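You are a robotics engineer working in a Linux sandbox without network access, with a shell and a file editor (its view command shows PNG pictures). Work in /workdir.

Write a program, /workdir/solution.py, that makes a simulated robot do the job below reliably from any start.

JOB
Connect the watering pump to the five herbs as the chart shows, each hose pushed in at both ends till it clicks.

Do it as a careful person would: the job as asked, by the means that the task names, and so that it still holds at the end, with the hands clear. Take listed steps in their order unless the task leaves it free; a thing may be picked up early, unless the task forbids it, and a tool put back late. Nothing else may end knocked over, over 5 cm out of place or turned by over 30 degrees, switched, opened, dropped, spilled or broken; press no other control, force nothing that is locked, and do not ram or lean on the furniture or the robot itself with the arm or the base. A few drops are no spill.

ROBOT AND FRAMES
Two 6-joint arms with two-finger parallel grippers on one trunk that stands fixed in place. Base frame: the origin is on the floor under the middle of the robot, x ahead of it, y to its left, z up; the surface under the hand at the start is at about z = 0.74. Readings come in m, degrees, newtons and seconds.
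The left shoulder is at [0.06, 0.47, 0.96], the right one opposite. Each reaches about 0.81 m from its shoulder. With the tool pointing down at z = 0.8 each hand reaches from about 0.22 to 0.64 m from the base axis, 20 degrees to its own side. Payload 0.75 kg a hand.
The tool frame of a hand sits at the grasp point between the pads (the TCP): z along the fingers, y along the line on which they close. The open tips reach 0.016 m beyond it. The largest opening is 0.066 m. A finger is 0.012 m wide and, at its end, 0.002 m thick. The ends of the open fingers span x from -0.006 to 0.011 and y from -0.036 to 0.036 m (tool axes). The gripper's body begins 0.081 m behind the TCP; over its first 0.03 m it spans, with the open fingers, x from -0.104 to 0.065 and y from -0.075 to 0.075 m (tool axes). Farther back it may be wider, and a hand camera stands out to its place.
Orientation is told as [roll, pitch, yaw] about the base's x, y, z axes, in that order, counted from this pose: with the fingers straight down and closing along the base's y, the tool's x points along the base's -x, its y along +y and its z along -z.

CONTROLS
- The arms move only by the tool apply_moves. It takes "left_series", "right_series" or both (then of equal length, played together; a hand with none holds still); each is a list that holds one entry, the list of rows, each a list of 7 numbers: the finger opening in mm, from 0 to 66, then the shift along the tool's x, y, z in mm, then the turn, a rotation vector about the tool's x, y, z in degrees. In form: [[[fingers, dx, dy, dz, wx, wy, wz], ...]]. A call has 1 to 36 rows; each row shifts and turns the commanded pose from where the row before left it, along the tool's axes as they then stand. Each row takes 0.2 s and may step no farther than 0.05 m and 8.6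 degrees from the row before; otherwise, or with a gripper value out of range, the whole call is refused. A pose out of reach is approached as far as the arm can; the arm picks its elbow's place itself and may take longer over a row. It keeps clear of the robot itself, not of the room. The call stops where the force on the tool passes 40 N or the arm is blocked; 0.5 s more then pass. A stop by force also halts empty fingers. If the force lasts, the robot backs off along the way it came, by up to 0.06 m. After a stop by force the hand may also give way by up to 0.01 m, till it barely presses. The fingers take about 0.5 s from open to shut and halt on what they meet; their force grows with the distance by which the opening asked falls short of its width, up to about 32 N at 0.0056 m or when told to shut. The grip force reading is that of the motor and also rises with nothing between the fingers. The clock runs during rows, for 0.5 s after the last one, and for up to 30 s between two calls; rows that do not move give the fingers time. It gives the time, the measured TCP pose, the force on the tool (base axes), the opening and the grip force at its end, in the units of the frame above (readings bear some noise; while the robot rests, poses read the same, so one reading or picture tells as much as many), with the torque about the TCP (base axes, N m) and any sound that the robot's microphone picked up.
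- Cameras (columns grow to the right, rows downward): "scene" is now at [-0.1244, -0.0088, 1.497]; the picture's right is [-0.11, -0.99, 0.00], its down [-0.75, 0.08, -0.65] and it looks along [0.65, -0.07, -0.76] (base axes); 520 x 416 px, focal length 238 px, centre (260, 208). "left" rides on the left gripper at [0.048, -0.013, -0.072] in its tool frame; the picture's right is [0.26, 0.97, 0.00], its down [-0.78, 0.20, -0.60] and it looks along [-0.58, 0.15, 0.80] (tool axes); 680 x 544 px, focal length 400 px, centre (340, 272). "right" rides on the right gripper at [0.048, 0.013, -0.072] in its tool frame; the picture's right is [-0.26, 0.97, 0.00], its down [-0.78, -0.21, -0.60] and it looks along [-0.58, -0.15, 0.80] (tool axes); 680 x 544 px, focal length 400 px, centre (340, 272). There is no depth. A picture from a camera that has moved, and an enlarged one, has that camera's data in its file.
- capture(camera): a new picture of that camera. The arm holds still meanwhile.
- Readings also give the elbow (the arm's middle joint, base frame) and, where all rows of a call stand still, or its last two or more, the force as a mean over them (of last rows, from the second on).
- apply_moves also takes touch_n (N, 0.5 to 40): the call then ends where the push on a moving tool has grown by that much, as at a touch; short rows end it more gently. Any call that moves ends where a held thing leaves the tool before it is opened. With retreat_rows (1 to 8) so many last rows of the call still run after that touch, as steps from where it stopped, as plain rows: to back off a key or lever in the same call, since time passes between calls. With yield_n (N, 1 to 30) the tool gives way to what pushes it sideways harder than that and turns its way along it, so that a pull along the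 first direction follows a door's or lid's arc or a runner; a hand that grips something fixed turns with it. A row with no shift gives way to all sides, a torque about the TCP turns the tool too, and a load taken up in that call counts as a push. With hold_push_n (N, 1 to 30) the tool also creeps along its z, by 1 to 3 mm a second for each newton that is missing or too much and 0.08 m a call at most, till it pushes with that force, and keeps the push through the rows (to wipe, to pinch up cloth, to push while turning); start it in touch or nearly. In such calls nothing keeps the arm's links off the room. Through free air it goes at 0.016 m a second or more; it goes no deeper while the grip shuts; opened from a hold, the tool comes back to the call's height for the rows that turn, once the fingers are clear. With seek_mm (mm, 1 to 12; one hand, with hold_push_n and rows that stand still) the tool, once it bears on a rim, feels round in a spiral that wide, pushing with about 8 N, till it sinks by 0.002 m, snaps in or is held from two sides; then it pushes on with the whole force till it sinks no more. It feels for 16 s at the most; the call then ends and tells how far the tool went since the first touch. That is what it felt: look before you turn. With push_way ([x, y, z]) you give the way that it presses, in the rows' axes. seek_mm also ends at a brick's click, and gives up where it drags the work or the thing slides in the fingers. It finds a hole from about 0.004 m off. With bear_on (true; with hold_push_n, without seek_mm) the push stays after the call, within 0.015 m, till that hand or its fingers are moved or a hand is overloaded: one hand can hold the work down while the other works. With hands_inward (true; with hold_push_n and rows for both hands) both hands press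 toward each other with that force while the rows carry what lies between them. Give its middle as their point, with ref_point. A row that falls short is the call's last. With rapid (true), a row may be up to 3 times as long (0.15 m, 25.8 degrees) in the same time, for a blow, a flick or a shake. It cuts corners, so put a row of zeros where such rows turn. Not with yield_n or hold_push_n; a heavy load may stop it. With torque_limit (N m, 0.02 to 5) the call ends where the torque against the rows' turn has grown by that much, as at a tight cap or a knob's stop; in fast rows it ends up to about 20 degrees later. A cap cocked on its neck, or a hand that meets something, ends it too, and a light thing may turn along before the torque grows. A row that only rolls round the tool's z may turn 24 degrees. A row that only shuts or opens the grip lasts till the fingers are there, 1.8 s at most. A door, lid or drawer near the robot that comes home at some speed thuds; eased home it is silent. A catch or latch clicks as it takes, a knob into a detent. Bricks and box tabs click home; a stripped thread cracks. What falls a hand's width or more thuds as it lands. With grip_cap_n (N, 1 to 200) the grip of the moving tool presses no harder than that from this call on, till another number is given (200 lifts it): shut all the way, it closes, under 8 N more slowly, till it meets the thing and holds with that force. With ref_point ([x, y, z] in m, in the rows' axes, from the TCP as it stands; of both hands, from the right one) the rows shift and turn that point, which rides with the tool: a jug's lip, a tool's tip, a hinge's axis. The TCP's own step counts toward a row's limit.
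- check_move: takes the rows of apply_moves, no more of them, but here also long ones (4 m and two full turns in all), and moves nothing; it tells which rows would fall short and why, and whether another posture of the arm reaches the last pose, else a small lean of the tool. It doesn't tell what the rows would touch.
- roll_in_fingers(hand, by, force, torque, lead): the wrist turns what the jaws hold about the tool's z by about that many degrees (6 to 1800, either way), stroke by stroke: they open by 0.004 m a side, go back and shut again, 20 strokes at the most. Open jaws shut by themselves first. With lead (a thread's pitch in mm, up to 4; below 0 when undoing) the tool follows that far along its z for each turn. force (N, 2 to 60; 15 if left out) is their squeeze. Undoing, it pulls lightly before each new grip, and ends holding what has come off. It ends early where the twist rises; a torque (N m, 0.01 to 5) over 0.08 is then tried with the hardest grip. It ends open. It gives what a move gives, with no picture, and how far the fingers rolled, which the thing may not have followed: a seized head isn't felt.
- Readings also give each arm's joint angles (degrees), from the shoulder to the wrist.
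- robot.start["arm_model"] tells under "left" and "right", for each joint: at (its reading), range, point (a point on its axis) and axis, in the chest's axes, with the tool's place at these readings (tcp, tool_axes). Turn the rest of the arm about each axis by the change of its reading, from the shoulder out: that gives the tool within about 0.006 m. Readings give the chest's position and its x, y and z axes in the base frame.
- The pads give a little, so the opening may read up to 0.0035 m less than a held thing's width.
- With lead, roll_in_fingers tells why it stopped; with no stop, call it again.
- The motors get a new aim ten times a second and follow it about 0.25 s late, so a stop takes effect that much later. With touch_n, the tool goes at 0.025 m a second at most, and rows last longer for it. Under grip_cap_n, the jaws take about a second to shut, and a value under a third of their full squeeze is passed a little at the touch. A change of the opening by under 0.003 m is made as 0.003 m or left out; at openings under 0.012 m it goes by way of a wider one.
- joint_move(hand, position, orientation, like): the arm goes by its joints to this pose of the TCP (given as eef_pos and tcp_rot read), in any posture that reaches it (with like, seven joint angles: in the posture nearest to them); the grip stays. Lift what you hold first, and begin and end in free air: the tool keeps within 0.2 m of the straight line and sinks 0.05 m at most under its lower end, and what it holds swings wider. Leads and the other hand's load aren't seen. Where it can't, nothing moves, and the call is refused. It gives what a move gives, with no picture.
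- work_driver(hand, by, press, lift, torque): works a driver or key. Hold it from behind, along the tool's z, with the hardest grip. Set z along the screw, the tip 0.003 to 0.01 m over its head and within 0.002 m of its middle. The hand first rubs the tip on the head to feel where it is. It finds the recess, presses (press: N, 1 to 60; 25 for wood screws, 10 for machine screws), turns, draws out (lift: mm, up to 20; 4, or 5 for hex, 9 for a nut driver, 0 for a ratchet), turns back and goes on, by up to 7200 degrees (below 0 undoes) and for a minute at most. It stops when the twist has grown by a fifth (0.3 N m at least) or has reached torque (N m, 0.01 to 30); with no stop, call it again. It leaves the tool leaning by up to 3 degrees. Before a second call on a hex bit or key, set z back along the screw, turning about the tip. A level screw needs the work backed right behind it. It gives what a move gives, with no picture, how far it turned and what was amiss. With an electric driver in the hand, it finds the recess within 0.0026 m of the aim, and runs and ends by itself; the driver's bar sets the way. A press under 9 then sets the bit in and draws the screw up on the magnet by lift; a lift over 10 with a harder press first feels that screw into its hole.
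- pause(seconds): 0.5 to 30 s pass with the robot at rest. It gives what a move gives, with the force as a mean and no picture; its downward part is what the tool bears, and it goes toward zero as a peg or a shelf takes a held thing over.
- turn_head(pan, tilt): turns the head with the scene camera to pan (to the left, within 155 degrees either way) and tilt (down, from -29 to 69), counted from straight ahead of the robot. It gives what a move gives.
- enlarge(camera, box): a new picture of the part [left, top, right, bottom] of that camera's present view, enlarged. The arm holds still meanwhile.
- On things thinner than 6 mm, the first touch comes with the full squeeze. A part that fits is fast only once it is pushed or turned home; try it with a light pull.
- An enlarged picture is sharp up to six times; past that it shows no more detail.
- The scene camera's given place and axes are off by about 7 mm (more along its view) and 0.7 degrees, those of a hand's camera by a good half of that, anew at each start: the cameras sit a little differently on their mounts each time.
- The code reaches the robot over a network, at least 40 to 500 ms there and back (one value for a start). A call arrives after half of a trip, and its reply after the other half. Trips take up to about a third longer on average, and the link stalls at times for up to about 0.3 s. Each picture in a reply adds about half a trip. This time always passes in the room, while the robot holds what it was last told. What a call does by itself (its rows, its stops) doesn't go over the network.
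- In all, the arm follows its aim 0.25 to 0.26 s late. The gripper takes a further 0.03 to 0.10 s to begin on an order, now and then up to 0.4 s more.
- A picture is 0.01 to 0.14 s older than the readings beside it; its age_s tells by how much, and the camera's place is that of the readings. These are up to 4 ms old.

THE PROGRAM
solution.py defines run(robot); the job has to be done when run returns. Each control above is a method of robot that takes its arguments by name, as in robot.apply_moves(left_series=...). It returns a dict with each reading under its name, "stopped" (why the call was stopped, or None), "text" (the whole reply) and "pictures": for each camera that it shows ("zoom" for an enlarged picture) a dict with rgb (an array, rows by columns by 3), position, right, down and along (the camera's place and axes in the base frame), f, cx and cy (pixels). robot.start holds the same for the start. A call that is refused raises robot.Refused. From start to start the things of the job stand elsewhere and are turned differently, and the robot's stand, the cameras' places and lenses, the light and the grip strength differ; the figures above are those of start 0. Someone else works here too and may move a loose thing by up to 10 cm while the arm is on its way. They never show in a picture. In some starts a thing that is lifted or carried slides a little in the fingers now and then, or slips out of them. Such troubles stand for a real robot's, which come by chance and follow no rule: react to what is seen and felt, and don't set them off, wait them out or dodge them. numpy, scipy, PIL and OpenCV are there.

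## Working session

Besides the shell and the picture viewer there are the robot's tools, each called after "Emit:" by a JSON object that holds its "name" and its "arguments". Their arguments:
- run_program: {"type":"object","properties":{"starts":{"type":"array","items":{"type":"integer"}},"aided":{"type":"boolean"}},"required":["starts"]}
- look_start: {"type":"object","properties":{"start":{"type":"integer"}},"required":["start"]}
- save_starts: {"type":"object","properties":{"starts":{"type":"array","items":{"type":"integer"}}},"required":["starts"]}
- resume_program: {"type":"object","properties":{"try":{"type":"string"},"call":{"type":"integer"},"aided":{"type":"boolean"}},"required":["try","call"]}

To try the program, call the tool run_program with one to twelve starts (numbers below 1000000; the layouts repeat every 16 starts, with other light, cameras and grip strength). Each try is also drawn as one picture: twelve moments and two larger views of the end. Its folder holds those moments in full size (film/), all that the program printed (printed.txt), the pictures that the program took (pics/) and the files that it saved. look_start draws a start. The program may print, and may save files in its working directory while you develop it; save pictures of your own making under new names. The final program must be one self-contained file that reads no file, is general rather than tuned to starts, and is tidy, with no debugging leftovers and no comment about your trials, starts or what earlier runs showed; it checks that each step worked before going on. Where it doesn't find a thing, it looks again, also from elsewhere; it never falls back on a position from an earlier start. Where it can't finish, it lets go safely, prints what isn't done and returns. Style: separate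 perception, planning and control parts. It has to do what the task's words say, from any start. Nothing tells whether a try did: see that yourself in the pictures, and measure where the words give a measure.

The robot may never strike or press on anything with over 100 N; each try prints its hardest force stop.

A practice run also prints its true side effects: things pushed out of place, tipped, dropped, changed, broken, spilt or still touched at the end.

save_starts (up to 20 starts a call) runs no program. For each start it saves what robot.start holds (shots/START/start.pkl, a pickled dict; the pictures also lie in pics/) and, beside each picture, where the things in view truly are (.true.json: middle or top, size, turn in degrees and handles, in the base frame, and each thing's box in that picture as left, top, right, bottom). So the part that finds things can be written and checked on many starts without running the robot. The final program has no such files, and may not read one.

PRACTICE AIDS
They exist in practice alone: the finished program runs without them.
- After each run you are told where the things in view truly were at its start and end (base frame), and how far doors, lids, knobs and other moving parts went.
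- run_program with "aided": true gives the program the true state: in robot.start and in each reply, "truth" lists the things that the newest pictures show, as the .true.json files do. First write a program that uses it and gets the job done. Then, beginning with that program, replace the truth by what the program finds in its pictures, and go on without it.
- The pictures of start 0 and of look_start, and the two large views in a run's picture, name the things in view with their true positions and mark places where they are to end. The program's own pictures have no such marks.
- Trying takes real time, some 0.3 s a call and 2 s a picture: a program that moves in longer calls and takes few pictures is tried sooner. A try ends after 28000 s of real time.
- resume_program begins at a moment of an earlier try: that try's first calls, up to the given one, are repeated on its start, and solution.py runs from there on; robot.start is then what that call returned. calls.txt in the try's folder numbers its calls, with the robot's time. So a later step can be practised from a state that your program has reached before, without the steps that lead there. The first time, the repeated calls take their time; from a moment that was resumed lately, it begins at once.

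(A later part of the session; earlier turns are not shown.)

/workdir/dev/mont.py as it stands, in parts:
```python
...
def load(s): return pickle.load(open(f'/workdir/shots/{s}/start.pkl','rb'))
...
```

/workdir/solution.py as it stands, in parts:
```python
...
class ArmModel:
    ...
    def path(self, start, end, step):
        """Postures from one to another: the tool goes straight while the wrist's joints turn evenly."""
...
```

View /workdir/runs/047_start731213/film.png

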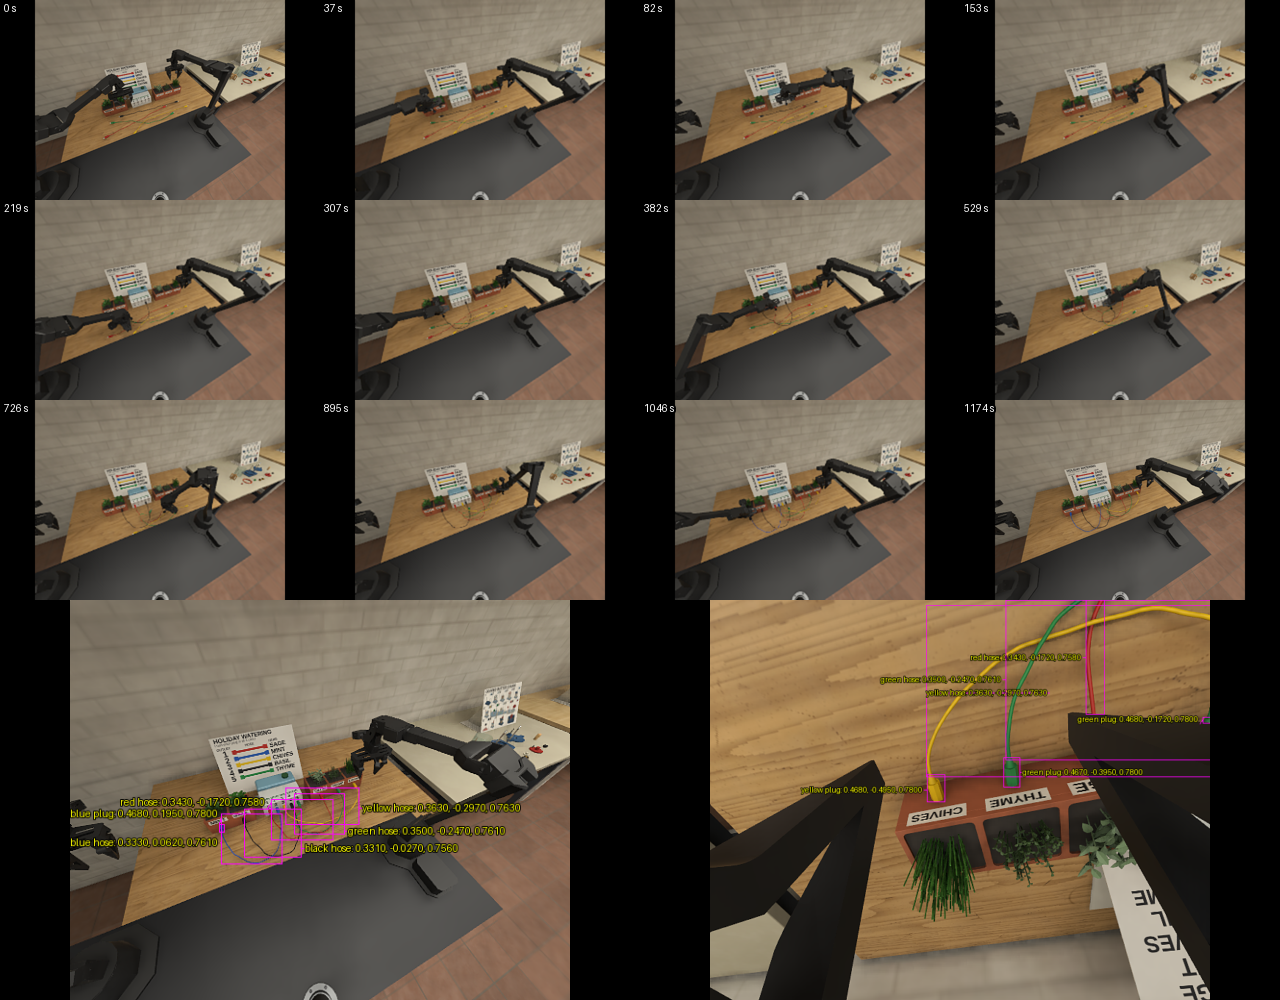

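```bash
cd /workdir/dev; cat > charts.py <<'E'
import glob,json,os,cv2,numpy as np
X={1:0.53,5:0.53,14:0.53}; Y=dict(zip(range(16),(0,.05,.05,0,.1,.05,.1,-.1,.05,0,0,.05,0,-.1,.05,0)))
tiles=[]
for d in sorted(glob.glob('/workdir/runs/04[67]*')):
    s=int(d.split('start')[1]); l=s%16
    p=np.array([X.get(l,0.48)+0.27,Y[l],0.88]); best=None
    F=sorted((f for f in glob.glob(d+'/pics/*.png') if 'scene' not in f),key=lambda f:int(os.path.basename(f).split('_')[0]))[:60]
    for f in F:
        c=json.load(open(f[:-4]+'.json'))
        v=p-c['position']; z=v@c['along']
        if z<0.05: continue
        u=np.array([c['cx']+c['f']*(v@c['right'])/z,c['cy']+c['f']*(v@c['down'])/z])
        k=np.linalg.norm(u-[340,200])
        if best is None or k<best[0]: best=(k,f,u)
    im=cv2.getRectSubPix(cv2.imread(best[1]),(440,330),tuple(map(float,best[2])))[::-1,::-1]
    im=cv2.resize(im,(320,240),interpolation=cv2.INTER_AREA); cv2.putText(im,str(s),(2,232),0,0.5,(255,255,255),2); tiles.append(im)
cv2.imwrite('charts.png',np.vstack([np.hstack(tiles[i:i+4]) for i in range(0,16,4)]))
E
python charts.py; for d in ../runs/04[67]*; do cmp -s $d/solution.py ../solution.py && echo -n "same " || echo -n "DIFF "; done
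```

```text
same same same same same same same same same same same same same same same same 
```

View /workdir/dev/charts.png

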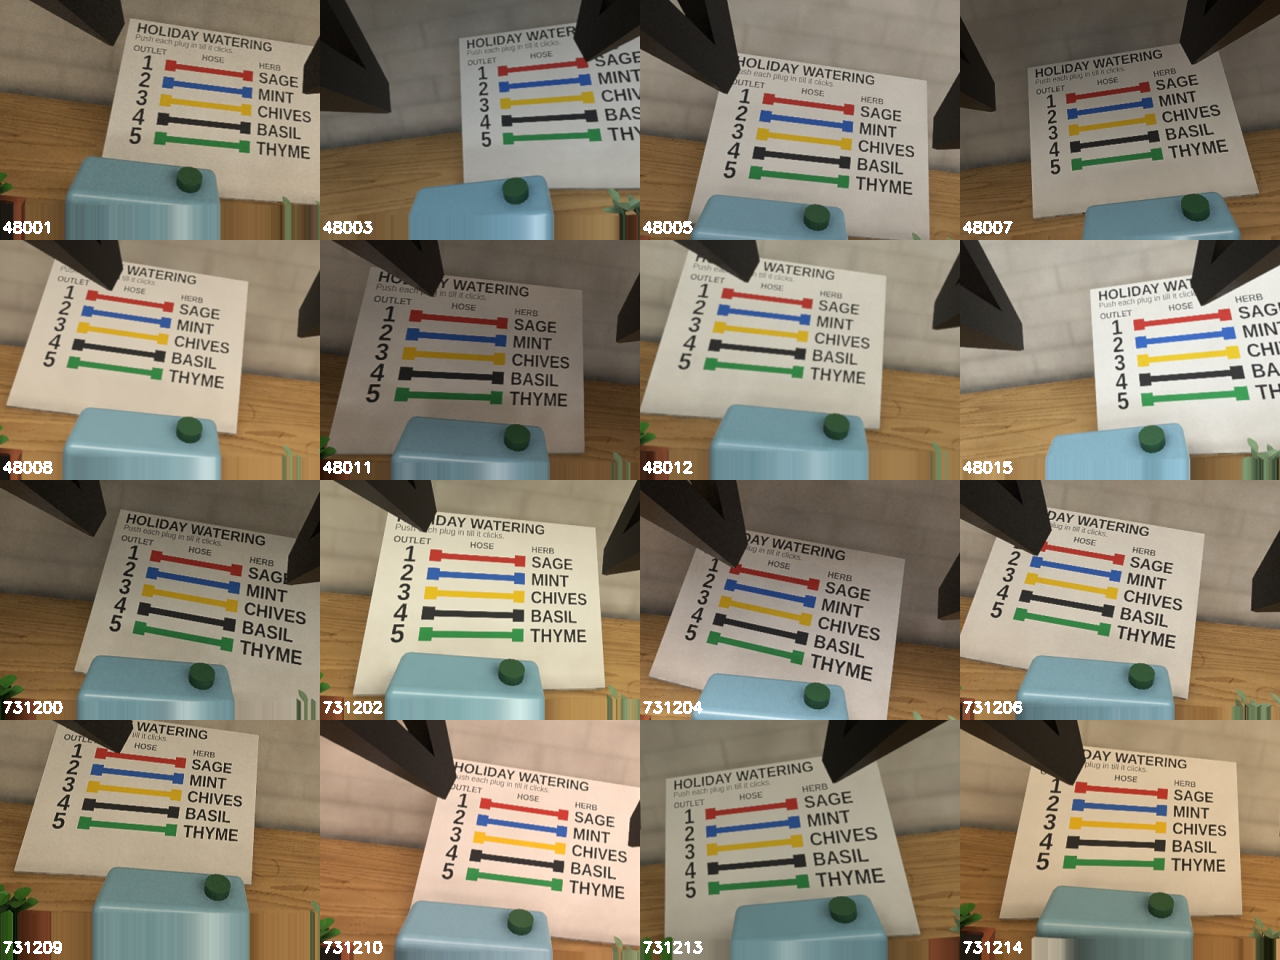

